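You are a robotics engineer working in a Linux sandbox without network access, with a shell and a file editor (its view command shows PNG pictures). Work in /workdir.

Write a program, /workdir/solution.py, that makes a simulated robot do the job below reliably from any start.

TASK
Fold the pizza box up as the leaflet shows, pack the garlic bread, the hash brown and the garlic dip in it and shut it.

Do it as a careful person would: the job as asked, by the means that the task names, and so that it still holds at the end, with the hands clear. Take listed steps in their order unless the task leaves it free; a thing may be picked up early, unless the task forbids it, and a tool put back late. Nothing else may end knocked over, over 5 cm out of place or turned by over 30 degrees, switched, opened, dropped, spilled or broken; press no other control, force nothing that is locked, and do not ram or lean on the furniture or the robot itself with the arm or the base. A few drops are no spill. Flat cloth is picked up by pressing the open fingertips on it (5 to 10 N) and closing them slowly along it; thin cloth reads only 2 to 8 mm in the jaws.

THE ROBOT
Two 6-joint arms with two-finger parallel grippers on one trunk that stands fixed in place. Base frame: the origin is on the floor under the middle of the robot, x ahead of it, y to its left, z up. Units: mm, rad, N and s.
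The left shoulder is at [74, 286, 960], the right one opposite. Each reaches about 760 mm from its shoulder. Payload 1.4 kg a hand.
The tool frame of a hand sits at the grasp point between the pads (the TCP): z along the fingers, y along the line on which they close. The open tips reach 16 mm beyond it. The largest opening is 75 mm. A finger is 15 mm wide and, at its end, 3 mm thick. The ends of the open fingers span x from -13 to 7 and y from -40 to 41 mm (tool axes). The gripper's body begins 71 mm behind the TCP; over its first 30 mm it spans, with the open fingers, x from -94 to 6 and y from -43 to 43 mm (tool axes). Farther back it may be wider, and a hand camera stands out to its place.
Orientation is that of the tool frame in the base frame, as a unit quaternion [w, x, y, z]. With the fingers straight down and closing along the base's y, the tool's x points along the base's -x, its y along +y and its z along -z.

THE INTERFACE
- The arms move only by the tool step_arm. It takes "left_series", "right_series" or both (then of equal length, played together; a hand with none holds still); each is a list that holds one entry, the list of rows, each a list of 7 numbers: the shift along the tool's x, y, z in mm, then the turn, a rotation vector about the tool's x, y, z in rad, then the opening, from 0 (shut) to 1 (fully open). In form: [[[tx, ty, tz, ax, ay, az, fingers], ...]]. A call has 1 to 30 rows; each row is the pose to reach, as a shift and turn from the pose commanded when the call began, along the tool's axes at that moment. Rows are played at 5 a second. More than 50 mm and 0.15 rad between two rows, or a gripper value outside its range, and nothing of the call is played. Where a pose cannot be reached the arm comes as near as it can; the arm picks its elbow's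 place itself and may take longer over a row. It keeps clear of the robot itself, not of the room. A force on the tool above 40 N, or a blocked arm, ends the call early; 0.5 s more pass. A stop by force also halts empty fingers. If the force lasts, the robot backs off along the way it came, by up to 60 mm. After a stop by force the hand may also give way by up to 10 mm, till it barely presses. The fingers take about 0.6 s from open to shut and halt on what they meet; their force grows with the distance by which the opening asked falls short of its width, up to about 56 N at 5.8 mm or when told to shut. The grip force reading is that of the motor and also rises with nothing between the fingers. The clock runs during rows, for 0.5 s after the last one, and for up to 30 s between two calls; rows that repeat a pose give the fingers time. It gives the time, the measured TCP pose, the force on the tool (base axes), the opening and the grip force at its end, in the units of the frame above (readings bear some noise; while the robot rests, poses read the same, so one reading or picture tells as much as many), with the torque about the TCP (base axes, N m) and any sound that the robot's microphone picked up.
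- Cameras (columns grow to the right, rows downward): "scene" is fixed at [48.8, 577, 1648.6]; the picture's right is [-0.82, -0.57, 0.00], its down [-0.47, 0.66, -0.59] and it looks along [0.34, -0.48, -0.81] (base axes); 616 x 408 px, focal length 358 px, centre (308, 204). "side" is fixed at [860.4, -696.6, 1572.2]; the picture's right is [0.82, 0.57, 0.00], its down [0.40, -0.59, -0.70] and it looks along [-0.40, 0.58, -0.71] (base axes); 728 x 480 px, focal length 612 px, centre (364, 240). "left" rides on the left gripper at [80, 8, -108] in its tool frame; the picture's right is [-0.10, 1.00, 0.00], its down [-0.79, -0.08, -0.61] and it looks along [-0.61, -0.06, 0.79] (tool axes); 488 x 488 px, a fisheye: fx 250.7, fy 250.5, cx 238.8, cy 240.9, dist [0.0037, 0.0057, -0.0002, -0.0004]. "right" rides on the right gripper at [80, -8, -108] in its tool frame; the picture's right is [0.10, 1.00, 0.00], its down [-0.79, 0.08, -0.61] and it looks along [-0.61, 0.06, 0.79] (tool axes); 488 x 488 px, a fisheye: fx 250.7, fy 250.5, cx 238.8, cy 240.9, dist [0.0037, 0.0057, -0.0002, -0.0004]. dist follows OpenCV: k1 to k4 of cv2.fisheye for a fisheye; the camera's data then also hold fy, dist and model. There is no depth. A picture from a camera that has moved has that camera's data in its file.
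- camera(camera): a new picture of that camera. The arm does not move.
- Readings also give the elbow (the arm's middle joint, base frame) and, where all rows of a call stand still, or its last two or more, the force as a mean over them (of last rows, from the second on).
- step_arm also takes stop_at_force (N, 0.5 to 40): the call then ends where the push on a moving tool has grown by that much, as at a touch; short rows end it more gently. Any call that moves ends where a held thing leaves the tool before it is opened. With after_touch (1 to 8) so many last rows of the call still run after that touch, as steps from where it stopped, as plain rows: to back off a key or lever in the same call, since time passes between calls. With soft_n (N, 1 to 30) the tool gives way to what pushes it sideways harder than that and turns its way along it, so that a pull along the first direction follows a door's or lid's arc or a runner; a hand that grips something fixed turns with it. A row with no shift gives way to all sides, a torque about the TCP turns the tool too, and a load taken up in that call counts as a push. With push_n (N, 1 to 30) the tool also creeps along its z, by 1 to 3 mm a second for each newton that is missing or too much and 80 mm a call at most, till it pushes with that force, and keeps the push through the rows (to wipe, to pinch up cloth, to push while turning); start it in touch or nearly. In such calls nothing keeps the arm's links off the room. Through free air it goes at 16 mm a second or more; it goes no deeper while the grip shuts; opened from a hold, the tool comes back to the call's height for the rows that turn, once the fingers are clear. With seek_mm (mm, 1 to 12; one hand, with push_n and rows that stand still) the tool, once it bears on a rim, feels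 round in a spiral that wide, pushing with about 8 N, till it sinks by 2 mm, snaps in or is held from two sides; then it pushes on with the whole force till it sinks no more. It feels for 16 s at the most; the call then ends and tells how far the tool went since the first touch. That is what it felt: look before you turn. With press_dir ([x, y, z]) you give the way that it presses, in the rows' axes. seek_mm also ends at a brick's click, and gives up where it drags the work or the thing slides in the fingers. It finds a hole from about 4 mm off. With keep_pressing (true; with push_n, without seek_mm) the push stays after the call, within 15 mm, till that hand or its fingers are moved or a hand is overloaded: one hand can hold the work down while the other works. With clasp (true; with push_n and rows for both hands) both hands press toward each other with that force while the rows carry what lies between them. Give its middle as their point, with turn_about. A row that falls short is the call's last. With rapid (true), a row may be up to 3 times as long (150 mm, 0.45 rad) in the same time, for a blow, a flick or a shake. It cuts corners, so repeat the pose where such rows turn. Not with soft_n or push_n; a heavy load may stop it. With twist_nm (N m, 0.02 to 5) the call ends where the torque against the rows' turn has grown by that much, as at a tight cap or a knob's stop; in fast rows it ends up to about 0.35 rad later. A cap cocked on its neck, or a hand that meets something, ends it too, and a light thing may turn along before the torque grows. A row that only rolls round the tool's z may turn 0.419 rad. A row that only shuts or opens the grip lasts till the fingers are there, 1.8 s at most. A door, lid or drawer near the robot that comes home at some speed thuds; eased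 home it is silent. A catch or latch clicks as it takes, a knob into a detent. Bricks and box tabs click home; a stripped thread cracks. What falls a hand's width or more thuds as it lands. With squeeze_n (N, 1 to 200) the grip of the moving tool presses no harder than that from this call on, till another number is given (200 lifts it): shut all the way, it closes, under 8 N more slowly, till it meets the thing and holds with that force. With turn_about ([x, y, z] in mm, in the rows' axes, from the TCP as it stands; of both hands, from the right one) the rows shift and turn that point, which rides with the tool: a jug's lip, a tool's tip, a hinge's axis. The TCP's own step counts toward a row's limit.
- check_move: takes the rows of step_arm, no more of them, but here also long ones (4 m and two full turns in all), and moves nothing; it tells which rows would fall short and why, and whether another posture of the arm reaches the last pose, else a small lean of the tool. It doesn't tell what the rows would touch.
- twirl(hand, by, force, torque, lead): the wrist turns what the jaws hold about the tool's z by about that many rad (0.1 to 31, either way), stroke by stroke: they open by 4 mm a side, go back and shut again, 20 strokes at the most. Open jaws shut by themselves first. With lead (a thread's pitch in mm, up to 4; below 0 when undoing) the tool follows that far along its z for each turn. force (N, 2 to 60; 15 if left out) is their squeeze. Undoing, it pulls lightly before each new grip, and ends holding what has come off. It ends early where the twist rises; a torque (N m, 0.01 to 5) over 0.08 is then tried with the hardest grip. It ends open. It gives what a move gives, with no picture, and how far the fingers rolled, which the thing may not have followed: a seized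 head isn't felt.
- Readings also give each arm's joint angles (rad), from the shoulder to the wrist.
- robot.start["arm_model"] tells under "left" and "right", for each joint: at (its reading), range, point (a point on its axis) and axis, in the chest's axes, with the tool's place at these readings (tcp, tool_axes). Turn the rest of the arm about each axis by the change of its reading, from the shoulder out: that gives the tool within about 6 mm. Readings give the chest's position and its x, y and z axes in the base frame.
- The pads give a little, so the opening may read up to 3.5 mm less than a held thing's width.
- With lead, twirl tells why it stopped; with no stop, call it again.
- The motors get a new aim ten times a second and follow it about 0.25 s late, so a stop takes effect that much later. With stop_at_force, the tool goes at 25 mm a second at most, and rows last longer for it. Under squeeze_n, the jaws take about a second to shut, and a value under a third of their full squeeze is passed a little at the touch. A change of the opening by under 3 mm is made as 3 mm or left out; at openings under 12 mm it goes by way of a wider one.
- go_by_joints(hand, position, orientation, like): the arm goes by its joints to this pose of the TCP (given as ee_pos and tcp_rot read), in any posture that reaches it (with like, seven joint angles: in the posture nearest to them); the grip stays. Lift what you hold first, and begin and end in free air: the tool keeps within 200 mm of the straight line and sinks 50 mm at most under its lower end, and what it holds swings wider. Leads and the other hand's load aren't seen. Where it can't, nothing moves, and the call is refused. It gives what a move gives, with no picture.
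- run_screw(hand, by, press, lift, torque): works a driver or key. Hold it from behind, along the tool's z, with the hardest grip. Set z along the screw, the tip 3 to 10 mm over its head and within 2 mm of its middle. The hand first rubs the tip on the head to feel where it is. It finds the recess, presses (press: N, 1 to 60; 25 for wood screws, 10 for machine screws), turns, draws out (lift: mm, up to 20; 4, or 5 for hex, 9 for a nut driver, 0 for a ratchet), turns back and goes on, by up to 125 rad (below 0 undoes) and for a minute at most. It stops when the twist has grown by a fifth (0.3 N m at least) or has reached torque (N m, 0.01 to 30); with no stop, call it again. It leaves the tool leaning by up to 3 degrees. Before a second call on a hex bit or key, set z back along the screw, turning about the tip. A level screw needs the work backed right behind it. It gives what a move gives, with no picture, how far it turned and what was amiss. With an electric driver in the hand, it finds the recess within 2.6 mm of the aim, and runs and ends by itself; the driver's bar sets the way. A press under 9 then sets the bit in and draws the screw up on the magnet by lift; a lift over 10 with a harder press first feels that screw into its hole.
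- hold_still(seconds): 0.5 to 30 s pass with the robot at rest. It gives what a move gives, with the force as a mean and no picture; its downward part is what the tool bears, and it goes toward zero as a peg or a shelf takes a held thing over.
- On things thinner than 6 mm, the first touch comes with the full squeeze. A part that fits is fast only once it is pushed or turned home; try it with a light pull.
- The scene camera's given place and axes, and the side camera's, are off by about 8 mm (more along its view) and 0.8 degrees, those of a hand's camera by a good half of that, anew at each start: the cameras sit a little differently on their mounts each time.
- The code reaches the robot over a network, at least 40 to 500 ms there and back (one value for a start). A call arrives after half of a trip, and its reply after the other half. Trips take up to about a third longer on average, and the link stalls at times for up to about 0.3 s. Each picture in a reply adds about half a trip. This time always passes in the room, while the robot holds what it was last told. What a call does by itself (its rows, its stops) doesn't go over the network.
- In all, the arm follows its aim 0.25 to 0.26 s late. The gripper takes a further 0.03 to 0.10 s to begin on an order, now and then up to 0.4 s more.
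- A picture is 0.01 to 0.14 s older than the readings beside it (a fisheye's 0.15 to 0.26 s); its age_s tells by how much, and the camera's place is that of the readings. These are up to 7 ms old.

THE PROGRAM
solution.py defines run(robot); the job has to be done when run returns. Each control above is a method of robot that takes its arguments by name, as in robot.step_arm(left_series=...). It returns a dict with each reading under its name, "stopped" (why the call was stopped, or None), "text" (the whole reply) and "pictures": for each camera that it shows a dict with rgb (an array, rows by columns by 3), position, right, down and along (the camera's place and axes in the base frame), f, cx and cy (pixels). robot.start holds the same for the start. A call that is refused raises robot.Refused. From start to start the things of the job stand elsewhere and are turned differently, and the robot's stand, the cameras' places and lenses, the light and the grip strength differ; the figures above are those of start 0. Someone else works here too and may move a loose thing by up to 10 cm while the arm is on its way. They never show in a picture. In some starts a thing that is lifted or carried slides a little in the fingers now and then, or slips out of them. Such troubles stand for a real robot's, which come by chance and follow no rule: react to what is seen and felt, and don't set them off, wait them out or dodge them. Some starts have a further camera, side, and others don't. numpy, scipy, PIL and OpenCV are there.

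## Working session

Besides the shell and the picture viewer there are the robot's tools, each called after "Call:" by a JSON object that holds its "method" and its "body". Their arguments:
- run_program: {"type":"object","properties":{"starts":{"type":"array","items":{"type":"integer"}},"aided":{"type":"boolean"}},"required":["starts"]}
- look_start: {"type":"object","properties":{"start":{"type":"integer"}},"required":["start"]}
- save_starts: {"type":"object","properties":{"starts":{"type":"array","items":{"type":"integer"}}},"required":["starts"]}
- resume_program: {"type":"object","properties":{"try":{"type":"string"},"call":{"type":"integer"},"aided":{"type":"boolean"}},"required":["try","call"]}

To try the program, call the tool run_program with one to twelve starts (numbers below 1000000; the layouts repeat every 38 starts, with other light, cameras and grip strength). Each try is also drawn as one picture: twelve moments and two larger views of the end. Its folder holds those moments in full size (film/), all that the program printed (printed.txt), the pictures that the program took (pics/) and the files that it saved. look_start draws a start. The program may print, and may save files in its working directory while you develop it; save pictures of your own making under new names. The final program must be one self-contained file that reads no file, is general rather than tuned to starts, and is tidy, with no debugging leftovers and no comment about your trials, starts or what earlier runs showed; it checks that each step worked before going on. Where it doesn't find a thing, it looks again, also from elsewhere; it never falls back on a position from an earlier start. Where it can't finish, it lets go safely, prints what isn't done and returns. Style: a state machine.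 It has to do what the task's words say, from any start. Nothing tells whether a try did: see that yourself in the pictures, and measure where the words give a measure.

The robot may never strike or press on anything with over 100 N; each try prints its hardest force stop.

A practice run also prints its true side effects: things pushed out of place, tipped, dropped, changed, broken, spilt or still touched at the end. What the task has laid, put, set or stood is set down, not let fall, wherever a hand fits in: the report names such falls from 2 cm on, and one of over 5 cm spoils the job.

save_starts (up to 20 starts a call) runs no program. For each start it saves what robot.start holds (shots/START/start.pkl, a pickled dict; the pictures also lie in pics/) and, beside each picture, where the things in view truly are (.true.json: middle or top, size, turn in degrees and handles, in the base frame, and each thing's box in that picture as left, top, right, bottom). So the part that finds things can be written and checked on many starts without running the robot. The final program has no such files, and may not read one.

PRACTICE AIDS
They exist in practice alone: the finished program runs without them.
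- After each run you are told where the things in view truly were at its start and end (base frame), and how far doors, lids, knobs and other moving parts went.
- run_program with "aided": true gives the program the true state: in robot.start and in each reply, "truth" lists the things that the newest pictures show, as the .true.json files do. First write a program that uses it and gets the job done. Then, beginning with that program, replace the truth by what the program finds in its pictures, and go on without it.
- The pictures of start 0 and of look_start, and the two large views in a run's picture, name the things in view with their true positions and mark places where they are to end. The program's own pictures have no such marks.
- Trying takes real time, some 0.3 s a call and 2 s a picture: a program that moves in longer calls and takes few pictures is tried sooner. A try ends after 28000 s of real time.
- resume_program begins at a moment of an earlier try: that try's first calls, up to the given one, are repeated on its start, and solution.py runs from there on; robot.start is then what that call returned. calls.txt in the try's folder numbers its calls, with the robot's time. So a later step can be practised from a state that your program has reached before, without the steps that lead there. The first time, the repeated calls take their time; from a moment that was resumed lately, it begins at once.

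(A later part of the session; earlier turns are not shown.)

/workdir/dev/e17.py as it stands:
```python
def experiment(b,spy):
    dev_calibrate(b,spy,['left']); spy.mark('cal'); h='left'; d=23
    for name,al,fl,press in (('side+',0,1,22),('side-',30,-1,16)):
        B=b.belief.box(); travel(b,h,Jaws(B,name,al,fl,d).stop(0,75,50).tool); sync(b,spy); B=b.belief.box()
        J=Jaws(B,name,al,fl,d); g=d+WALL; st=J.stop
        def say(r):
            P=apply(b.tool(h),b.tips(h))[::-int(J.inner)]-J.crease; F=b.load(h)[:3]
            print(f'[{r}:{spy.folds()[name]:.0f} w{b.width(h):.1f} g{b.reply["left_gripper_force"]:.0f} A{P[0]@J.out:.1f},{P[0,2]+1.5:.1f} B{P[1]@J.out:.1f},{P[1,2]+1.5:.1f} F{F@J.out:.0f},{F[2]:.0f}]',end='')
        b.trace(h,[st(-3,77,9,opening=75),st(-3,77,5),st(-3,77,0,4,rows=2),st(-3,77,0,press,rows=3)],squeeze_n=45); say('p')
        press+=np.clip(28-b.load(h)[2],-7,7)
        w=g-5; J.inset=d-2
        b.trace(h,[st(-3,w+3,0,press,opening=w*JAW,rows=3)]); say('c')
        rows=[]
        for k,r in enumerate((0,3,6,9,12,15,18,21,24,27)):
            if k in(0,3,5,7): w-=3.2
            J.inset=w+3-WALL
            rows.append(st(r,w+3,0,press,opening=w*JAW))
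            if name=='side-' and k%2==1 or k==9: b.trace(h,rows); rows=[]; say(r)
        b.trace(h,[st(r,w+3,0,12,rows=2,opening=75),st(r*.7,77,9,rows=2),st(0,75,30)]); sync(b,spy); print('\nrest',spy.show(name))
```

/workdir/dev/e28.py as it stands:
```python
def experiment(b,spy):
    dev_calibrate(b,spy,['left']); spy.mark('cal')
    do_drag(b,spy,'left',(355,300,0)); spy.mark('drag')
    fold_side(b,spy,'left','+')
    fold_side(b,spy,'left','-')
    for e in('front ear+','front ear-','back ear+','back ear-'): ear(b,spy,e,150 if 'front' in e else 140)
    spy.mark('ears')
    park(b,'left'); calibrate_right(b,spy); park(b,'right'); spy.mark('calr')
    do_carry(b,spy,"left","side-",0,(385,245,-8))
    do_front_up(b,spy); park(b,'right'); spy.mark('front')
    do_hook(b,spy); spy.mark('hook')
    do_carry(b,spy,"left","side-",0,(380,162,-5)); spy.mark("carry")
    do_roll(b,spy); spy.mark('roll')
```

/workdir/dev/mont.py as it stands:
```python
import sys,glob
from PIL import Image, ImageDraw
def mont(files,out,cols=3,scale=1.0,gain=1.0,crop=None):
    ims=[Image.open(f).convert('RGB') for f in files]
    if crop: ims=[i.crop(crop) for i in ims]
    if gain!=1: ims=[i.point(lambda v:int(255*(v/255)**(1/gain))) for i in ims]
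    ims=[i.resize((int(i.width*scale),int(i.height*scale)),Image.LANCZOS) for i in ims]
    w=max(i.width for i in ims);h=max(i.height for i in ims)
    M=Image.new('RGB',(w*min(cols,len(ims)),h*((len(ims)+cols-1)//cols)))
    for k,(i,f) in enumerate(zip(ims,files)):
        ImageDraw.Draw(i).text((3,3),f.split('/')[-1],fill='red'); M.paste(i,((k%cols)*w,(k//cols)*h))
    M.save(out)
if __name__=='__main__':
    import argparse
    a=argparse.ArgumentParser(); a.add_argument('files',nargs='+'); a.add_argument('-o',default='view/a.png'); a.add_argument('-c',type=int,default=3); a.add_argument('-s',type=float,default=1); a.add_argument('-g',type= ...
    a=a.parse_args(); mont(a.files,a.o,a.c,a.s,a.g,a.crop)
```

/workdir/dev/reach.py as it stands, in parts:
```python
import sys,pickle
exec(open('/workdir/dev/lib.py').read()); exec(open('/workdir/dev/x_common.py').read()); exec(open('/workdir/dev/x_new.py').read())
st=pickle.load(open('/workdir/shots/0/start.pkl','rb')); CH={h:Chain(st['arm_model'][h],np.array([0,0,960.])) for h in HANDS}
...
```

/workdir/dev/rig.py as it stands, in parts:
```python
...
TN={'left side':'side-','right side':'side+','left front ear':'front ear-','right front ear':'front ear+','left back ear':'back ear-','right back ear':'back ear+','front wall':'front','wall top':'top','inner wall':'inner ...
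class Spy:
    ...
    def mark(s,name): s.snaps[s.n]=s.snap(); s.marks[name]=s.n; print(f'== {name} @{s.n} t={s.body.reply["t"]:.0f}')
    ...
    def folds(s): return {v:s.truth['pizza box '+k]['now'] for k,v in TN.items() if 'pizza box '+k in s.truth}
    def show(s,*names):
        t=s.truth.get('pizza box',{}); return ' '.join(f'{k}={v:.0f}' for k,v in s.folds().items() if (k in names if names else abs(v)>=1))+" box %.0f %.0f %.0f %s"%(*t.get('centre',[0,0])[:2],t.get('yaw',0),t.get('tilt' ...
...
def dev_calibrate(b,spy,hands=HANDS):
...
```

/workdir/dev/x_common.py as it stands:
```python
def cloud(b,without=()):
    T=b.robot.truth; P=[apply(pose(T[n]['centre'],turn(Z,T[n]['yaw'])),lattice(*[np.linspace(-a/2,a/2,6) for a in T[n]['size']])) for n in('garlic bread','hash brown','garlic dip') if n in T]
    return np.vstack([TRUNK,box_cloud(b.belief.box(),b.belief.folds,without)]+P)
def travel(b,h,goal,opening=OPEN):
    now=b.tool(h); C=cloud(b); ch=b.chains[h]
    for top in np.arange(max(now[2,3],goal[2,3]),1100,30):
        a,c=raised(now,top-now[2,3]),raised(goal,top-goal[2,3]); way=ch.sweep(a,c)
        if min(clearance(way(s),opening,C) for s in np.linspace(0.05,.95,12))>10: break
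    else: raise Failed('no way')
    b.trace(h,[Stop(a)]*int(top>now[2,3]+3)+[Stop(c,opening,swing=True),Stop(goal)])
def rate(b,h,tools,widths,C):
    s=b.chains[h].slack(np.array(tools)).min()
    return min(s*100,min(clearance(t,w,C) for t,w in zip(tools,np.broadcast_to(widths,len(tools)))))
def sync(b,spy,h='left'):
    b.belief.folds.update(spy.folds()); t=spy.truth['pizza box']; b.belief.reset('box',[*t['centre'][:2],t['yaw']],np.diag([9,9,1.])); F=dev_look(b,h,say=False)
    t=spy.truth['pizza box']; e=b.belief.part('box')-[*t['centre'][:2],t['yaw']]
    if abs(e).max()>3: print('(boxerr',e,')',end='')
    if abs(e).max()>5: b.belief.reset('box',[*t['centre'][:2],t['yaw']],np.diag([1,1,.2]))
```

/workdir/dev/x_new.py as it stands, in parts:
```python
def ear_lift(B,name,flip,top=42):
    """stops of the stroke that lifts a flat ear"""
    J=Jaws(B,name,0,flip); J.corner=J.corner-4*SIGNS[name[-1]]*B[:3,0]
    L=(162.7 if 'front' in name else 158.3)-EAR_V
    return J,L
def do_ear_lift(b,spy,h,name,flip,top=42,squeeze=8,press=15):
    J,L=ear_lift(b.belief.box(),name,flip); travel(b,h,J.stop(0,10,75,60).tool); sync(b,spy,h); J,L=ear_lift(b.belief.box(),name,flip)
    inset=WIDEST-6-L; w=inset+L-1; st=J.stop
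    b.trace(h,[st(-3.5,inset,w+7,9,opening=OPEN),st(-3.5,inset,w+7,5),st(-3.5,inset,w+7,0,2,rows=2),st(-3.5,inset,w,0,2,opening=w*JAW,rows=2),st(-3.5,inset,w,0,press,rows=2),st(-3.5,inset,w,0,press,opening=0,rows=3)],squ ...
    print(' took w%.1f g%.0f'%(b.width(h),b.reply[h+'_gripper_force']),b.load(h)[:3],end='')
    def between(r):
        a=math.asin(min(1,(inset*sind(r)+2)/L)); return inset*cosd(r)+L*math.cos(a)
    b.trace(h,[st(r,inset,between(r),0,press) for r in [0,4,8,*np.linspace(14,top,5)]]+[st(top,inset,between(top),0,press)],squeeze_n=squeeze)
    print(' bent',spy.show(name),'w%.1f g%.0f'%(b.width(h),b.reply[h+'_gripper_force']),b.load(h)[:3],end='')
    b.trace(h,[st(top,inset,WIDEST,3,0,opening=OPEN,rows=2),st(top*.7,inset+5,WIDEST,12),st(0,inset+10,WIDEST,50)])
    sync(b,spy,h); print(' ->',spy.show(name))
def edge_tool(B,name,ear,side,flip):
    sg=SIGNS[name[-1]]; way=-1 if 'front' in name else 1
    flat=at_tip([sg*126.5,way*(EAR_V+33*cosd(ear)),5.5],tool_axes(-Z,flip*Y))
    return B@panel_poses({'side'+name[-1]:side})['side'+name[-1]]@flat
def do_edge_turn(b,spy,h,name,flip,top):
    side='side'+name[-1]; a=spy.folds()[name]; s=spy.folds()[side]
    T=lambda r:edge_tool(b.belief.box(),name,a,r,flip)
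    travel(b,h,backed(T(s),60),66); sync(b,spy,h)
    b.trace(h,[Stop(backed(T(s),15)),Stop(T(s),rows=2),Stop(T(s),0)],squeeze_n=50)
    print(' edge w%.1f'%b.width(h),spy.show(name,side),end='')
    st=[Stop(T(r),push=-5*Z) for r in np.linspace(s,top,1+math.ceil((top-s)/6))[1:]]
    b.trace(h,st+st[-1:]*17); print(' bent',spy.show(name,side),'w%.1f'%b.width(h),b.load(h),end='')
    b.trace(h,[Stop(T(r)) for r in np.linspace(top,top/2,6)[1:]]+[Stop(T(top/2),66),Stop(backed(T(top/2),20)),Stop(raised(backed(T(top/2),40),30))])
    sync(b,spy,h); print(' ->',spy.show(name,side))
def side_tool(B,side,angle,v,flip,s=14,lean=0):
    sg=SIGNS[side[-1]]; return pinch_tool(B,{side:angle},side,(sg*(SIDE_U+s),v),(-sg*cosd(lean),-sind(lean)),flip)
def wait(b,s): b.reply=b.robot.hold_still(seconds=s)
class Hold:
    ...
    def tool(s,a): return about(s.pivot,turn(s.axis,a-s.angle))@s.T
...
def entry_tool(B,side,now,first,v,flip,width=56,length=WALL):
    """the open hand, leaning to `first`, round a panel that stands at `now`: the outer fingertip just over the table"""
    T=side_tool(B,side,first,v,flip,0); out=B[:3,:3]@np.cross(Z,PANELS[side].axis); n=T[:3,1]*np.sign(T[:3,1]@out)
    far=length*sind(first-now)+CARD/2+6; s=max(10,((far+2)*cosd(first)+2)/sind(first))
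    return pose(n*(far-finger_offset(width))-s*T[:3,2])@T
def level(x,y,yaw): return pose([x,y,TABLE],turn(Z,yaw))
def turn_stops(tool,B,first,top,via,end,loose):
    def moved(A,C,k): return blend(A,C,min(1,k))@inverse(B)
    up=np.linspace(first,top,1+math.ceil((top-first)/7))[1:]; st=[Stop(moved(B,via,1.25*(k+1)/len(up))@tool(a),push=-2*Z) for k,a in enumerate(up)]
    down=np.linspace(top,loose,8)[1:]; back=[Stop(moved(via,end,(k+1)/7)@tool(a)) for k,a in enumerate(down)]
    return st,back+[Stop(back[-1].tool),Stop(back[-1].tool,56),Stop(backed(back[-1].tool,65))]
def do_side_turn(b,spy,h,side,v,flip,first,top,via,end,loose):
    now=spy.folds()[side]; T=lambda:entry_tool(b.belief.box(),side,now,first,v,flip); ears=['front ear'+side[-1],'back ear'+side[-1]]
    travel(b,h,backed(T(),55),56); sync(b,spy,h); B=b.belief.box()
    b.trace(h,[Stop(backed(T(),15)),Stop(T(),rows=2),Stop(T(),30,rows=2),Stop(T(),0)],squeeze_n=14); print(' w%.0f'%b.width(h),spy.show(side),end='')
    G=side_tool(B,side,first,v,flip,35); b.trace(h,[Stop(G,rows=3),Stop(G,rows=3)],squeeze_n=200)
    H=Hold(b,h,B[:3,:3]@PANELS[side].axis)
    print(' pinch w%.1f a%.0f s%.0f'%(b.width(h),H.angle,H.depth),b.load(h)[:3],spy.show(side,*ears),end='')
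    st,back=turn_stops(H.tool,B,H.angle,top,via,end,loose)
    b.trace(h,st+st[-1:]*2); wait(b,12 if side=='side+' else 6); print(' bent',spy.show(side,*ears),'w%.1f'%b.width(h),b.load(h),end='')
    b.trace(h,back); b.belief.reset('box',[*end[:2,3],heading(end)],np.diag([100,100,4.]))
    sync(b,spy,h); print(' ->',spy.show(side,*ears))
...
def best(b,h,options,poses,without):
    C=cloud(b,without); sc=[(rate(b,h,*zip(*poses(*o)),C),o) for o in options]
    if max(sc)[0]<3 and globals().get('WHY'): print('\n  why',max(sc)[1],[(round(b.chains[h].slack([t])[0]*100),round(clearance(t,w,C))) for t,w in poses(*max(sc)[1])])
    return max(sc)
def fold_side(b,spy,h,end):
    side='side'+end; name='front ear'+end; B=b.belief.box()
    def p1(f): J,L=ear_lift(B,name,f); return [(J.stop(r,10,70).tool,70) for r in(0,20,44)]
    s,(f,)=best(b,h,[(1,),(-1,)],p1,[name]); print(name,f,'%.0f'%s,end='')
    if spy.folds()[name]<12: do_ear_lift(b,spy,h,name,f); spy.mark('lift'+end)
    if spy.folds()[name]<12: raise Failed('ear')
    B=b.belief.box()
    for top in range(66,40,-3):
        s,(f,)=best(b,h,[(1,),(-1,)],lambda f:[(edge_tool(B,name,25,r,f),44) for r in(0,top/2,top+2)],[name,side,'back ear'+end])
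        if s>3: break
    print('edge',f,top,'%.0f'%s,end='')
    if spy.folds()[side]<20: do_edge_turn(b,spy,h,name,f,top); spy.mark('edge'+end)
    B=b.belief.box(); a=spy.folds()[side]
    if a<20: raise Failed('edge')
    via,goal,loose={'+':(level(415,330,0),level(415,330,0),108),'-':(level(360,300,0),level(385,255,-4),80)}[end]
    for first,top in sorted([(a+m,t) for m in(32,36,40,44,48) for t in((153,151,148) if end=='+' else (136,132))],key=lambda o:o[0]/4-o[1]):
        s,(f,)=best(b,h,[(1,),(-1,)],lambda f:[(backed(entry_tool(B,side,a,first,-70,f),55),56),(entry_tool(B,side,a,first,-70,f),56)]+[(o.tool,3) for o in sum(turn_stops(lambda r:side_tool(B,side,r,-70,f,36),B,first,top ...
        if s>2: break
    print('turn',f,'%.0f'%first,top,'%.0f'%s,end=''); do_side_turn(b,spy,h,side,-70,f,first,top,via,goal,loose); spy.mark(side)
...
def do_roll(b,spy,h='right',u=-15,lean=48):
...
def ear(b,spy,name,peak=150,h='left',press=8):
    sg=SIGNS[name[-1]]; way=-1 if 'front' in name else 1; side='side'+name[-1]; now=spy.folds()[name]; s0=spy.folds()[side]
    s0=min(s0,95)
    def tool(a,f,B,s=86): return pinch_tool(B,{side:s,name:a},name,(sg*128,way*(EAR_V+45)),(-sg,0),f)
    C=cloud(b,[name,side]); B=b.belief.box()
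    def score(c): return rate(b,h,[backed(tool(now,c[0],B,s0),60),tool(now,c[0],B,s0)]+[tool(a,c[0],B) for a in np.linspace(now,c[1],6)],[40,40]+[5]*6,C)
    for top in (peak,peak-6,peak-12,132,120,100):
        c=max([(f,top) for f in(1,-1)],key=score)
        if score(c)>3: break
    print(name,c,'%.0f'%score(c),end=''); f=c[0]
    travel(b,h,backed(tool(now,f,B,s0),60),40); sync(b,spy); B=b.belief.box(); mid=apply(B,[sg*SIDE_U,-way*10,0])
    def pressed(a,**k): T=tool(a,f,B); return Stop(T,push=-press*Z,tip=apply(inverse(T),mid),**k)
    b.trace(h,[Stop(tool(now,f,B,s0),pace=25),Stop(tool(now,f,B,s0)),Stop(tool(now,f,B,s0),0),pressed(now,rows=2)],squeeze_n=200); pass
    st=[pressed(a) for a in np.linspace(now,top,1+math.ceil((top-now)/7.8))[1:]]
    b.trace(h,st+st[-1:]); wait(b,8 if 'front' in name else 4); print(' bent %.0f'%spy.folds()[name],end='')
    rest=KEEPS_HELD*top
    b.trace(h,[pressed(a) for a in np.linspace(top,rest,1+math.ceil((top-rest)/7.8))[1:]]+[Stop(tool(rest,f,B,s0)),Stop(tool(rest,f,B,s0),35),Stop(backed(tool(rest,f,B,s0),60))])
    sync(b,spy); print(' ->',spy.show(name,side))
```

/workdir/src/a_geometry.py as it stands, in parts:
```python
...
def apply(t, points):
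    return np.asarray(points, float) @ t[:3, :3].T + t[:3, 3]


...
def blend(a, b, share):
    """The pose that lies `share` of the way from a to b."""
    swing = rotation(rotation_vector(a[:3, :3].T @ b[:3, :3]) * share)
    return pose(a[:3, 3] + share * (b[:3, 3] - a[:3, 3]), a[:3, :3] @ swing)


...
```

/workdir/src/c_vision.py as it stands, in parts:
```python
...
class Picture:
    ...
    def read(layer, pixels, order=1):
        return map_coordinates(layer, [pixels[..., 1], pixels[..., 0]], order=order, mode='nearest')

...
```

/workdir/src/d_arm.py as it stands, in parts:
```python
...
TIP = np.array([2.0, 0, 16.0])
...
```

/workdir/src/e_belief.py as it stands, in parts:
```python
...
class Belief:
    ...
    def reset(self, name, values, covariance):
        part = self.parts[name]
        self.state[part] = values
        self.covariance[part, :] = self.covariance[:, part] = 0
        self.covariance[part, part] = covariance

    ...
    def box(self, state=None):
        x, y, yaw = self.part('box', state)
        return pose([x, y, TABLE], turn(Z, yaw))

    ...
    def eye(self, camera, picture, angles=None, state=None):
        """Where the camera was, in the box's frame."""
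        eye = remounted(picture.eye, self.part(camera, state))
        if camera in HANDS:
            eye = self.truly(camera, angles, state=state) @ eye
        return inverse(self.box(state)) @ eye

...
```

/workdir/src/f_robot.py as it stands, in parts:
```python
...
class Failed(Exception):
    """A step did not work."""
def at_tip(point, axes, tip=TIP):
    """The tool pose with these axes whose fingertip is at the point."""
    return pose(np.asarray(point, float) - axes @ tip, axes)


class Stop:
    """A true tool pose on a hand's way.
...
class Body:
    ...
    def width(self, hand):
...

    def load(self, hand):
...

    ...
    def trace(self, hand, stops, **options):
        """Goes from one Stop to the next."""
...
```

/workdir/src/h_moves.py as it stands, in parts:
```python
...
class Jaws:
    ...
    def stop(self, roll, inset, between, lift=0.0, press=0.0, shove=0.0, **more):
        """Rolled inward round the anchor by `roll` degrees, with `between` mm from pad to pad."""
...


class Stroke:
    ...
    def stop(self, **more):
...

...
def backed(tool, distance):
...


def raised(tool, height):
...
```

```bash
cd /workdir
python3 - <<'E'
s=open('dev/x_new.py').read()
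s=s.replace("def do_edge_turn(b,spy,h,name,flip,top):","""def edge_stops(B,name,a,s,flip,top,via,end):
    up=np.linspace(s,top,1+math.ceil((top-s)/6))[1:]; st=[Stop(edge_tool(blend(B,via,(k+1)/len(up)),name,a,r,flip),push=-5*Z) for k,r in enumerate(up)]
    back=[Stop(edge_tool(blend(via,end,(k+1)/6),name,a,r,flip)) for k,r in enumerate(np.linspace(top,top*.59,7)[1:])]; T=back[-1].tool
    return st,back+[Stop(T),Stop(T,66),Stop(backed(T,20)),Stop(raised(backed(T,40),30))]
def do_edge_turn(b,spy,h,name,flip,top,via,end):""")
a=s.index("    st=[Stop(T(r),push=-5*Z)"); z=s.index("    sync(b,spy,h); print(' ->',spy.show(name,side))\ndef side_tool")
s=s[:a]+"""    st,back=edge_stops(b.belief.box(),name,a,s,flip,top,via,end)
    b.trace(h,st+st[-1:]*2); wait(b,5); print(' bent',spy.show(name,side),'w%.1f'%b.width(h),end='')
    b.trace(h,back)
"""+s[z:]
s=s.replace("squeeze_n=50)\n    print(' edge w%.1f'%b.width(h),spy.show(name,side),end='')","squeeze_n=45)\n    print(' edge w%.1f'%b.width(h),end='')")
s=s.replace("""    for top in range(66,40,-3):
        s,(f,)=best(b,h,[(1,),(-1,)],lambda f:[(edge_tool(B,name,25,r,f),44) for r in(0,top/2,top+2)],[name,side,'back ear'+end])""","""    via,goal={'+':(level(375,300,0),level(335,300,0)),'-':(level(335,330,0),level(425,300,0))}[end]
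    for top in range(64,40,-3):
        s,(f,)=best(b,h,[(1,),(-1,)],lambda f:[(edge_tool(B,name,20,0,f),44)]+[(o.tool,44) for o in sum(edge_stops(B,name,20,0,f,top,via,goal),[])],[name,side,'back ear'+end,'side+','front ear+','back ear+'])""")
s=s.replace("do_edge_turn(b,spy,h,name,f,top);","do_edge_turn(b,spy,h,name,f,top,via,goal);")
s=s.replace("G=side_tool(B,side,first,v,flip,35); b.trace(h,[Stop(G,rows=3),Stop(G,rows=3)],squeeze_n=200)","G=side_tool(B,side,first,v,flip,35); b.trace(h,[Stop(G,rows=3),Stop(G,rows=2)],squeeze_n=25); print(' w%.0f'%b.width(h),spy.show(side),end=''); b.trace(h,[Stop(G,rows=3)],squeeze_n=200)")
s=s.replace("b.load(h)[:3],spy.show(side,*ears),end='')\n    st,back=turn_stops","end='')\n    st,back=turn_stops")
s=s.replace("print(' bent',spy.show(side,*ears),'w%.1f'%b.width(h),b.load(h),end='')","print(' bent',spy.show(side),end='')")
s=s.replace("print(' took w%.1f g%.0f'%(b.width(h),b.reply[h+'_gripper_force']),b.load(h)[:3],end='')","pass").replace("print(' bent',spy.show(name),'w%.1f g%.0f'%(b.width(h),b.reply[h+'_gripper_force']),b.load(h)[:3],end='')","print(' bent %.0f'%spy.folds()[name],end='')")
# ear entry misaligned
s=s.replace("""    C=cloud(b,[name,side]); B=b.belief.box()
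    def score(c): return rate(b,h,[backed(tool(now,c[0],B,s0),60),tool(now,c[0],B,s0)]+""","""    true=now; now=max(now,8)
    def entry(f,B): return at_tip(apply(tool(true,f,B,s0),TIP),tool(now,f,B,s0)[:3,:3])
    C=cloud(b,[name,side]); B=b.belief.box()
    def score(c): return rate(b,h,[backed(entry(c[0],B),60),entry(c[0],B)]+""")
s=s.replace("travel(b,h,backed(tool(now,f,B,s0),60),40)","travel(b,h,backed(entry(f,B),60),40)").replace("[Stop(tool(now,f,B,s0),pace=25),Stop(tool(now,f,B,s0)),Stop(tool(now,f,B,s0),0),pressed(now,rows=2)]","[Stop(entry(f,B),pace=25),Stop(entry(f,B)),Stop(tool(now,f,B,s0),rows=2),Stop(tool(now,f,B,s0),0),pressed(now,rows=2)]")
s=s.replace("def tool(a,f,B,s=86)","def tool(a,f,B,s=88)")
open('dev/x_new.py','w').write(s)
E
cat > dev/e26.py <<'E'
def experiment(b,spy):
    T=spy.truth
    def put(x,y,a): T['pizza box']['centre'][:2]=x,y; T['pizza box']['yaw']=a; b.belief.reset('box',[x,y,a],np.eye(3))
    def fold(**k):
        for n,v in k.items(): T['pizza box '+{v_:k_ for k_,v_ in TN.items()}[n]]['now']=v; b.belief.folds[n]=v
    dev_calibrate(b,spy,['left'])
    put(355,300,-4); fold(**{'front ear+':20})
    try: fold_side(b,spy,'left','+')
    except Failed as e: print(e)
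    put(338,300,-2); fold(**{'side+':35}); fold_side(b,spy,'left','+'); fold(**{'front ear+':-21,'back ear+':-21,'side+':90}); put(405,330,0)
    fold(**{'front ear-':20})
    try: fold_side(b,spy,'left','-')
    except Failed as e: print(e)
    put(420,300,0); fold(**{'side-':35}); fold_side(b,spy,'left','-'); fold(**{'front ear-':5,'side-':79}); put(390,262,-3)
    for e in('front ear+','front ear-','back ear+','back ear-'): ear(b,spy,e); fold(**{e:85})
    put(380,162,-5); fold(front=40,inner=72); do_roll(b,spy)
E
dev/mk dev/e26.py; python3 dev/fake.py 35 2>&1 | cut -c1-100
```

```text
box [405. 235. -11.]  box 405 235 -11 
front ear+ 1 40edge 1 64 16 edge w0.0 bent side+=0 front ear+=20 box 355 300 -4  w0.0 -> side+=0 fro
== edge+ @10 t=29
edge
front ear+ 1 -5edge 1 64 16turn 1 71 153 7 w0 side+=35 box 338 300 -2  w0 side+=35 box 338 300 -2  p
== side+ @17 t=58
front ear- 1 14edge -1 64 4 edge w0.0 bent side-=0 front ear-=20 box 405 330 0  w0.0 -> side-=0 fron
== edge- @22 t=73
edge
front ear- 1 -1edge -1 64 4turn 1 67 136 12 w0 side-=35 box 420 300 0  w0 side-=35 box 420 300 0  pi
== side- @29 t=98
front ear+ (1, 150) 36 bent -21 -> side+=90 front ear+=-21 box 390 262 -3 
front ear- (1, 150) 35 bent 5 -> side-=79 front ear-=5 box 390 262 -3 
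back ear+ (-1, 150) 40 bent -21 -> side+=90 back ear+=-21 box 390 262 -3 
back ear- (-1, 150) 40 bent 0 -> side-=79 back ear-=0 box 390 262 -3 
hold 1 10 w0.0 side-=79 side+=90 box 380 162 -5  [ 0.7  0.2  0.3 -0.   0.   0. ]
== held @51 t=186
roll -1 2
 up side-=79 side+=90 front ear-=85 front ear+=85 front=40 top=0 inner=72 box 380 162 -5  w44.0 [-0.
 over side-=79 side+=90 front ear-=85 front ear+=85 front=40 top=0 inner=72 box 380 162 -5  w37.0 [-
 down side-=79 side+=90 front ear-=85 front ear+=85 front=40 top=0 inner=72 box 380 162 -5  w24.0 [-
 shut side-=79 side+=90 front ear-=85 front ear+=85 front=40 top=0 inner=72 box 380 162 -5  w0.0 [-0
 -> side-=79 side+=90 front ear-=85 front ear+=85 front=40 top=0 inner=72 box 380 162 -5  w40.0 [-0.
```

```bash
cd /workdir; dev/mk dev/e28.py
```

```text
(no output)
```

Call:
{"method": "run_program", "body": {"starts": [35,17], "aided": true}}

```text
start 35: the program ran to its end; ended at 163 s after 57 calls; force stops 0; side effects: none; picture: runs/044_start35/film.png
truly, at the start (base frame, mm): pizza box middle [405.0, 235.0, 741.0], turned -11.0 degrees; garlic bread middle [444.0, -226.0, 760.0], turned -170.0 degrees; pizza box inside top [406.0, 237.0, 743.0], turned -11.0 degrees; hash brown middle [444.0, -136.0, 759.0], turned -180.0 degrees; garlic dip middle [415.0, -56.0, 764.0], turned -162.0 degrees; pizza box left front ear middle [257.0, 129.0, 741.0], turned to -0.0 degrees (shut 90.0, open 0.0); pizza box front wall middle [380.0, 107.0, 741.0], turned to -0.0 degrees (shut 90.0, open 0.0); pizza box wall top middle [375.0, 80.0, 741.0], turned to 0.0 degrees (shut 90.0, open 0.0); pizza box inner wall middle [370.0, 53.0, 741.0], turned to 0.0 degrees (shut 90.0, open 0.0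); pizza box left side middle [282.0, 259.0, 741.0], turned to 0.0 degrees (shut 90.0, open 0.0); pizza box right front ear middle [503.0, 81.0, 741.0], turned to -0.0 degrees (shut 90.0, open 0.0); order board middle [435.0, -142.0, 745.0], turned -174.0 degrees; pizza box right side middle [529.0, 211.0, 741.0], turned to 0.0 degrees (shut 90.0, open 0.0); pizza box left back ear middle [307.0, 387.0, 741.0], turned to 0.0 degrees (shut 90.0, open 0.0); pizza box back wall middle [431.0, 363.0, 741.0], turned to -0.0 degrees (shut 90.0, open 0.0); pizza box right back ear middle [554.0, 339.0, 741.0], turned to 0.0 degrees (shut 90.0, open 0.0)
truly, at the end (base frame, mm): pizza box middle [392.0, 254.0, 742.0], turned -3.0 degrees; garlic bread middle [444.0, -226.0, 760.0], turned -170.0 degrees; pizza box inside top [392.0, 256.0, 743.0], turned -3.0 degrees; hash brown middle [444.0, -136.0, 759.0], turned -180.0 degrees; garlic dip middle [415.0, -56.0, 764.0], turned -162.0 degrees; pizza box right front ear middle [498.0, 117.0, 763.0], turned to -15.2 degrees (shut 90.0, open 0.0); pizza box wall top middle [383.0, 96.0, 742.0], turned to 0.3 degrees (shut 90.0, open 0.0); pizza box inner wall middle [381.0, 70.0, 742.0], turned to 1.1 degrees (shut 90.0, open 0.0); pizza box front wall middle [384.0, 124.0, 742.0], turned to -0.0 degrees (shut 90.0, open 0.0); pizza box right side middle [498.0, 248.0, 765.0], turned to 76.7 degrees (shut 90.0, open 0.0); pizza box left front ear middle [282.0, 128.0, 766.0], turned to 8.2 degrees (shut 90.0, open 0.0); order board middle [435.0, -142.0, 745.0], turned -174.0 degrees; pizza box left side middle [286.0, 260.0, 765.0], turned to 78.7 degrees (shut 90.0, open 0.0); pizza box leaflet middle [772.0, 138.0, 873.0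], turned -80.0 degrees; pizza box right back ear middle [514.0, 377.0, 763.0], turned to -17.4 degrees (shut 90.0, open 0.0); pizza box back wall middle [399.0, 385.0, 742.0], turned to -0.1 degrees (shut 90.0, open 0.0)
truly, parts that move: pizza box left front ear turns from 90 (shut) to 0 (open) degrees: -0 at the start, -0.1 to 45.8 on the way, 8.2 at the end; pizza box front wall turns from 90 (shut) to 0 (open) degrees: -0 at the start, -0.1 to 0.2 on the way, -0 at the end; pizza box wall top turns from 90 (shut) to 0 (open) degrees: 0 at the start, 0 to 0.6 on the way, 0.3 at the end; pizza box inner wall turns from 90 (shut) to 0 (open) degrees: 0 at the start, 0 to 1.2 on the way, 1.1 at the end; pizza box left side turns from 90 (shut) to 0 (open) degrees: 0 at the start, -0.1 to 134.2 on the way, 78.7 at the end; pizza box right front ear turns from 90 (shut) to 0 (open) degrees: -0 at the start, -42.3 to 46.1 on the way, -15.2 at the end; pizza box right side turns from 90 (shut) to 0 (open) degrees: 0 at the start, -0.1 to 151.3 on the way, 76.7 at the end; pizza box left back ear turns from 90 (shut) to 0 (open) degrees: 0 at the start, -0.1 to 1.1 on the way, -0.1 at the end
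box [403.9 235.2 -10.8]  box 405 235 -11 
== cal @9 t=14
 drag  box 362 299 -3 
== drag @12 t=20
front ear+ 1 40 bent 46 -> front ear+=19 box 361 304 -3 
== lift+ @18 t=36
edge 1 64 16 edge w41.4 bent side+=63 front ear+=14 box 376 306 -1  w41.4 -> side+=34 front ear+=15 box 338 304 -2 
== edge+ @25 t=55
turn 1 70 153 4 w14 side+=42 box 326 305 -3  w2 side+=66 box 336 303 -2 2 pinch w2.2 a69 s39 bent side+=151 box 395 326 0  -> side+=90 front ear+=-20 back ear+=-22 box 403 329 0 
== side+ @34 t=91
front ear- 1 12 bent 46 -> front ear-=19 box 404 334 0 
== lift- @40 t=108
edge -1 64 4 edge w41.4 bent side-=59 front ear-=18 box 358 326 -1  w41.4 -> side-=31 front ear-=19 box 430 298 0 
== edge- @47 t=128
turn 1 63 136 9 w11 side-=35 box 446 301 2  w2 side-=59 box 437 299 1 1 pinch w2.2 a62 s41 bent side-=134 box 385 300 0  -> side-=79 front ear-=8 back ear-=-0 box 392 254 -3 
== side- @56 t=157
front ear+ (1, 100) -23FAILED the left arm stopped: left hand out of reach, approached as far as the arm can: row 19 (row 19: joint 4 at its end (1 is at the shoulder); short by 12.0 mm and 0.14 rad)

start 17: the program ran to its end; ended at 103 s after 40 calls; force stops 0; side effects: none; picture: runs/044_start17/film.png
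truly, at the start (base frame, mm): pizza box middle [364.0, 249.0, 741.0], turned -5.0 degrees; garlic bread middle [362.0, -241.0, 760.0], turned -176.0 degrees; pizza box inside top [364.0, 250.0, 743.0], turned -5.0 degrees; hash brown middle [372.0, -151.0, 759.0], turned 174.0 degrees; garlic dip middle [353.0, -68.0, 764.0], turned -168.0 degrees; order board middle [362.0, -156.0, 745.0], turned 180.0 degrees; pizza box inner wall middle [347.0, 65.0, 741.0], turned to 0.0 degrees (shut 90.0, open 0.0); pizza box left front ear middle [227.0, 128.0, 741.0], turned to 0.0 degrees (shut 90.0, open 0.0); pizza box wall top middle [349.0, 91.0, 741.0], turned to -0.0 degrees (shut 90.0, open 0.0); pizza box front wall middle [352.0, 119.0, 741.0], turned to -0.0 degrees (shut 90.0, open 0.0); pizza box left side middle [238.0, 260.0, 741.0], turned to 0.0 degrees (shut 90.0, open 0.0); pizza box right front ear middle [477.0, 105.0, 741.0], turned to -0.0 degrees (shut 90.0, open 0.0); pizza box right side middle [489.0, 237.0, 741.0], turned to 0.0 degrees (shut 90.0, open 0.0); pizza box left back ear middle [250.0, 390.0, 741.0], turned to 0.0 degrees (shut 90.0, open 0.0); pizza box back wall middle [375.0, 379.0, 741.0], turned to -0.0 degrees (shut 90.0, open 0.0); pizza box right back ear middle [500.0, 367.0, 741.0], turned to 0.0 degrees (shut 90.0, open 0.0)
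truly, at the end (base frame, mm): pizza box middle [400.0, 336.0, 742.0], turned 0.0 degrees; garlic bread middle [362.0, -241.0, 760.0], turned -176.0 degrees; pizza box inside top [400.0, 337.0, 743.0], turned 0.0 degrees; hash brown middle [372.0, -151.0, 759.0], turned 174.0 degrees; garlic dip middle [353.0, -68.0, 764.0], turned -168.0 degrees; pizza box left front ear middle [273.0, 204.0, 745.0], turned to 7.2 degrees (shut 90.0, open 0.0); pizza box front wall middle [399.0, 205.0, 742.0], turned to 0.0 degrees (shut 90.0, open 0.0); pizza box wall top middle [399.0, 178.0, 742.0], turned to 0.6 degrees (shut 90.0, open 0.0); pizza box left side middle [274.0, 337.0, 742.0], turned to 0.0 degrees (shut 90.0, open 0.0); pizza box inner wall middle [399.0, 151.0, 742.0], turned to 1.1 degrees (shut 90.0, open 0.0); order board middle [362.0, -156.0, 745.0], turned 180.0 degrees; pizza box right front ear middle [508.0, 203.0, 765.0], turned to -14.6 degrees (shut 90.0, open 0.0); pizza box right side middle [502.0, 335.0, 766.0], turned to 89.2 degrees (shut 90.0, open 0.0); pizza box left back ear middle [275.0, 467.0, 742.0], turned to 1.0 degrees (shut 90.0, open 0.0); pizza box back wall middle [401.0, 466.0, 742.0], turned to -0.1 degrees (shut 90.0, open 0.0); pizza box right back ear middle [511.0, 464.0, 765.0], turned to -18.7 degrees (shut 90.0, open 0.0)
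truly, parts that move: pizza box inner wall turns from 90 (shut) to 0 (open) degrees: 0 at the start, 0 to 1.2 on the way, 1.1 at the end; pizza box left front ear turns from 90 (shut) to 0 (open) degrees: 0 at the start, 0 to 7.2 on the way, 7.2 at the end; pizza box wall top turns from 90 (shut) to 0 (open) degrees: -0 at the start, -0 to 0.6 on the way, 0.6 at the end; pizza box front wall turns from 90 (shut) to 0 (open) degrees: -0 at the start, -0.1 to 0.1 on the way, 0 at the end; pizza box left side turns from 90 (shut) to 0 (open) degrees: 0 at the start, -0.1 to 0.5 on the way, 0 at the end; pizza box right front ear turns from 90 (shut) to 0 (open) degrees: -0 at the start, -36.8 to 45.6 on the way, -14.6 at the end; pizza box right side turns from 90 (shut) to 0 (open) degrees: 0 at the start, -0.2 to 149.9 on the way, 89.2 at the end; pizza box left back ear turns from 90 (shut) to 0 (open) degrees: 0 at the start, 0 to 1 on the way, 1 at the end
box [364.2 249.4  -5.1]  box 364 249 -5 
== cal @9 t=13
 drag  box 352 299 -1 
== drag @12 t=18
front ear+ 1 40 bent 46 -> front ear+=18 box 352 301 -1 
== lift+ @18 t=33
edge 1 64 16 edge w41.4 bent side+=63 front ear+=13 box 370 305 -1  w41.4 -> side+=34 front ear+=14 box 334 302 -1 
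== edge+ @25 t=52
turn 1 70 153 6 w6 side+=59 box 320 303 -2  w2 side+=64 box 330 302 -1 4 pinch w2.1 a68 s39 bent side+=150 box 383 326 0  -> side+=89 front ear+=-15 back ear+=-19 box 397 329 0 
== side+ @34 t=86
front ear- 1 5 bent 7 -> front ear-=7 box 400 336 0 
== lift- @40 t=103
FAILED ear
```

```bash
cd /workdir; python3 dev/calls.py 044_start35 47 57 left side- side+; python3 dev/calls.py 044_start17 34 40 left "front ear-"; python3 dev/calls.py 044_start35 34 40 left "front ear-";  ls runs/044_start35/film; python3 dev/mont.py runs/044_start35/film/{09,10,11}*.png -c 3 -s 0.7
```

```text
48 -113,-70,80 / -165,-69,54 z 27,0 w56 g0 F 0,0,1 box 430,298,0 31,74 
50 -127,-68,22 / -136,-67,17 z 27,-1 w11 g11 F -2,-0,3 box 446,301,2 35,74 
51 -120,-68,38 / -122,-68,36 z 28,-1 w2 g27 F 0,0,-1 box 437,299,1 59,75 
52 -117,-70,38 / -119,-70,37 z 28,-0 w2 g52 F 1,1,0 box 436,299,0 60,75 
53 -81,-67,27 / -82,-67,28 z -44,-0 w2 g52 F -1,0,3 box 385,300,0 134,77 
54 -81,-68,27 / -82,-68,28 z -44,-0 w2 g52 F -0,-0,3 box 385,300,0 134,77 
55 -91,-66,108 / -148,-66,98 z 10,-0 w56 g0 F -1,1,-0 box 392,254,-3 79,77 
57 71,-151,124 / 102,-177,120 z -7,1 w40 g0 F 3,-1,-0 box 392,254,-3 79,77 
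35 -125,-91,65 / -124,-168,65 z 0,0 w75 g0 F -0,1,0 box 397,329,0 0 
37 -122,-97,3 / -122,-163,1 z 0,2 w65 g7 F 1,-1,21 box 397,328,0 0 
38 -121,-103,5 / -122,-136,33 z 1,-40 w42 g0 F -2,-4,8 box 400,335,0 7 
39 -126,-90,53 / -127,-167,53 z -0,-0 w75 g0 F -2,0,-0 box 400,336,0 7 
35 -123,-93,64 / -122,-170,64 z 0,-0 w75 g0 F 0,1,1 box 403,329,0 0 
37 -124,-95,5 / -124,-163,2 z -0,2 w66 g11 F 0,-1,22 box 403,327,0 0 
38 -123,-105,8 / -123,-146,47 z 1,-44 w55 g11 F 0,-6,12 box 404,333,0 46 
39 -125,-86,54 / -125,-163,54 z -0,-0 w75 g0 F -1,-0,-0 box 404,334,0 19 
00_0s.png
01_11s.png
02_22s.png
03_36s.png
04_52s.png
05_67s.png
06_87s.png
07_104s.png
08_119s.png
09_135s.png
10_154s.png
11_163s.png
```

View /workdir/view/a.png

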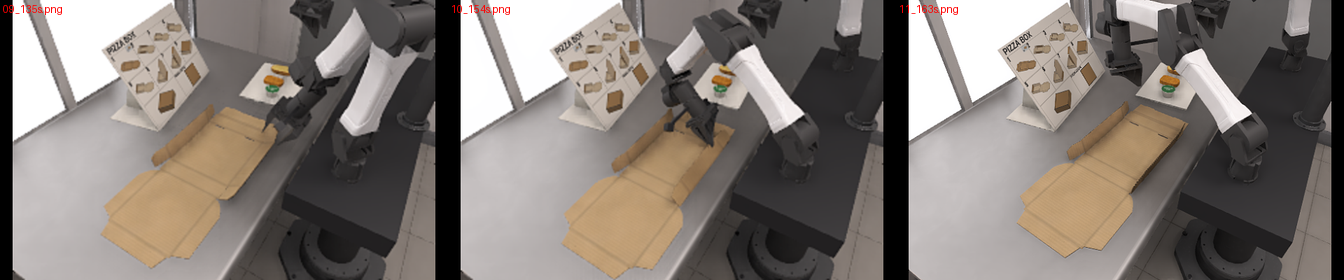

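```bash
cd /workdir
python3 - <<'E'
s=open('dev/x_new.py').read()
a=s.index("def fold_side(b,spy,h,end):"); z=s.index("PARK={")
s=s[:a]+'''def lift_ear(b,spy,h,end):
    name='front ear'+end
    for k in range(3):
        B=b.belief.box()
        if spy.folds()[name]>12: return
        def p1(f): J,L=ear_lift(B,name,f); return [(J.stop(r,10,70).tool,70) for r in(0,20,44)]
        s,(f,)=best(b,h,[(1,),(-1,)],p1,[name]); print(name,f,'%.0f'%s,end=''); do_ear_lift(b,spy,h,name,f)
def start_side(b,spy,h,end):
    side='side'+end; name='front ear'+end; B=b.belief.box()
    via,goal={'+':(level(385,300,0),level(330,300,0)),'-':(level(335,330,0),level(380,310,0))}[end]
    for top in range(64,40,-3):
        s,(f,)=best(b,h,[(1,),(-1,)],lambda f:[(edge_tool(B,name,20,0,f),44)]+[(o.tool,44) for o in sum(edge_stops(B,name,20,0,f,top,via,goal),[])],[name,side,'back ear'+end,'side+','side-','front ear+','front ear-'])
        if s>3: break
    print('edge',f,top,'%.0f'%s,end=''); do_edge_turn(b,spy,h,name,f,top,via,goal); spy.mark('edge'+end)
def fold_side(b,spy,h,end):
    side='side'+end; name='front ear'+end; B=b.belief.box(); a=spy.folds()[side]
    if a<20: raise Failed('edge')
    via,goal,loose={'+':(level(415,330,0),level(420,300,0),100),'-':(level(360,300,0),level(380,255,-4),80)}[end]
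    for first,top in sorted([(a+m,t) for m in(32,36,40,44,48) for t in((153,151,148) if end=='+' else (136,132))],key=lambda o:o[0]/4-o[1]):
        s,(f,)=best(b,h,[(1,),(-1,)],lambda f:[(backed(entry_tool(B,side,a,first,-70,f),55),56),(entry_tool(B,side,a,first,-70,f),56)]+[(o.tool,3) for o in sum(turn_stops(lambda r:side_tool(B,side,r,-70,f,36),B,first,top,via,goal,loose),[])],[side,name,'back ear'+end,'side+','front ear+','back ear+','side-','front ear-','back ear-'])
        if s>2: break
    print('turn',f,'%.0f'%first,top,'%.0f'%s,end=''); do_side_turn(b,spy,h,side,-70,f,first,top,via,goal,loose); spy.mark(side)
'''+s[z:]
s=s.replace("s0=min(s0,95)","s0=np.clip(s0,84,92)").replace("at_tip(apply(tool(true,f,B,s0),TIP)","at_tip(apply(tool(true,f,B,spy.folds()[side]),TIP)")
open('dev/x_new.py','w').write(s)
s=open('dev/e28.py').read()
s=s.replace("(355,300,0)","(400,330,0)").replace("    fold_side(b,spy,'left','+')","    for e in '-+': lift_ear(b,spy,'left',e)\n    for e in '-+': start_side(b,spy,'left',e)\n    fold_side(b,spy,'left','+')")
open('dev/e28.py','w').write(s)
s=open('dev/e26.py').read()
a=s.index("    put(355,300,-4)"); z=s.index("    for e in('front ear+'")
s=s[:a]+"""    put(400,330,0); fold(**{'front ear+':20,'front ear-':20}); start_side(b,spy,'left','-'); put(383,310,0); fold(**{'side-':33}); start_side(b,spy,'left','+'); put(334,302,-1); fold(**{'side+':34})
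    fold_side(b,spy,'left','+'); fold(**{'front ear+':-21,'back ear+':-21,'side+':90}); put(408,300,0); fold_side(b,spy,'left','-'); fold(**{'front ear-':5,'side-':79}); put(387,258,-3)
"""+s[z:]
open('dev/e26.py','w').write(s)
E
dev/mk dev/e26.py; python3 dev/fake.py 35 2>&1 | cut -c1-60; dev/mk dev/e28.py
```

```text
box [405. 235. -11.]  box 405 235 -11 
edge -1 64 4 edge w0.0 bent side-=0 front ear-=20 box 400 33
== edge- @10 t=29
edge 1 64 16 edge w0.0 bent side+=0 front ear+=20 box 383 31
== edge+ @15 t=48
turn 1 70 153 5 w0 side+=34 box 334 302 -1  w0 side+=34 box 
== side+ @22 t=78
turn 1 65 136 5 w0 side-=33 box 408 300 0  w0 side-=33 box 4
== side- @29 t=102
front ear+ (1, 150) 35 bent -21 -> side+=90 front ear+=-21 b
front ear- (1, 150) 39 bent 5 -> side-=79 front ear-=5 box 3
back ear+ (-1, 150) 40 bent -21 -> side+=90 back ear+=-21 bo
back ear- (-1, 150) 40 bent 0 -> side-=79 back ear-=0 box 38
hold 1 10 w0.0 side-=79 side+=90 box 380 162 -5  [ 0.7  0.2 
== held @51 t=190
roll -1 2
 up side-=79 side+=90 front ear-=85 front ear+=85 front=40 t
 over side-=79 side+=90 front ear-=85 front ear+=85 front=40
 down side-=79 side+=90 front ear-=85 front ear+=85 front=40
 shut side-=79 side+=90 front ear-=85 front ear+=85 front=40
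 -> side-=79 side+=90 front ear-=85 front ear+=85 front=40 t
```

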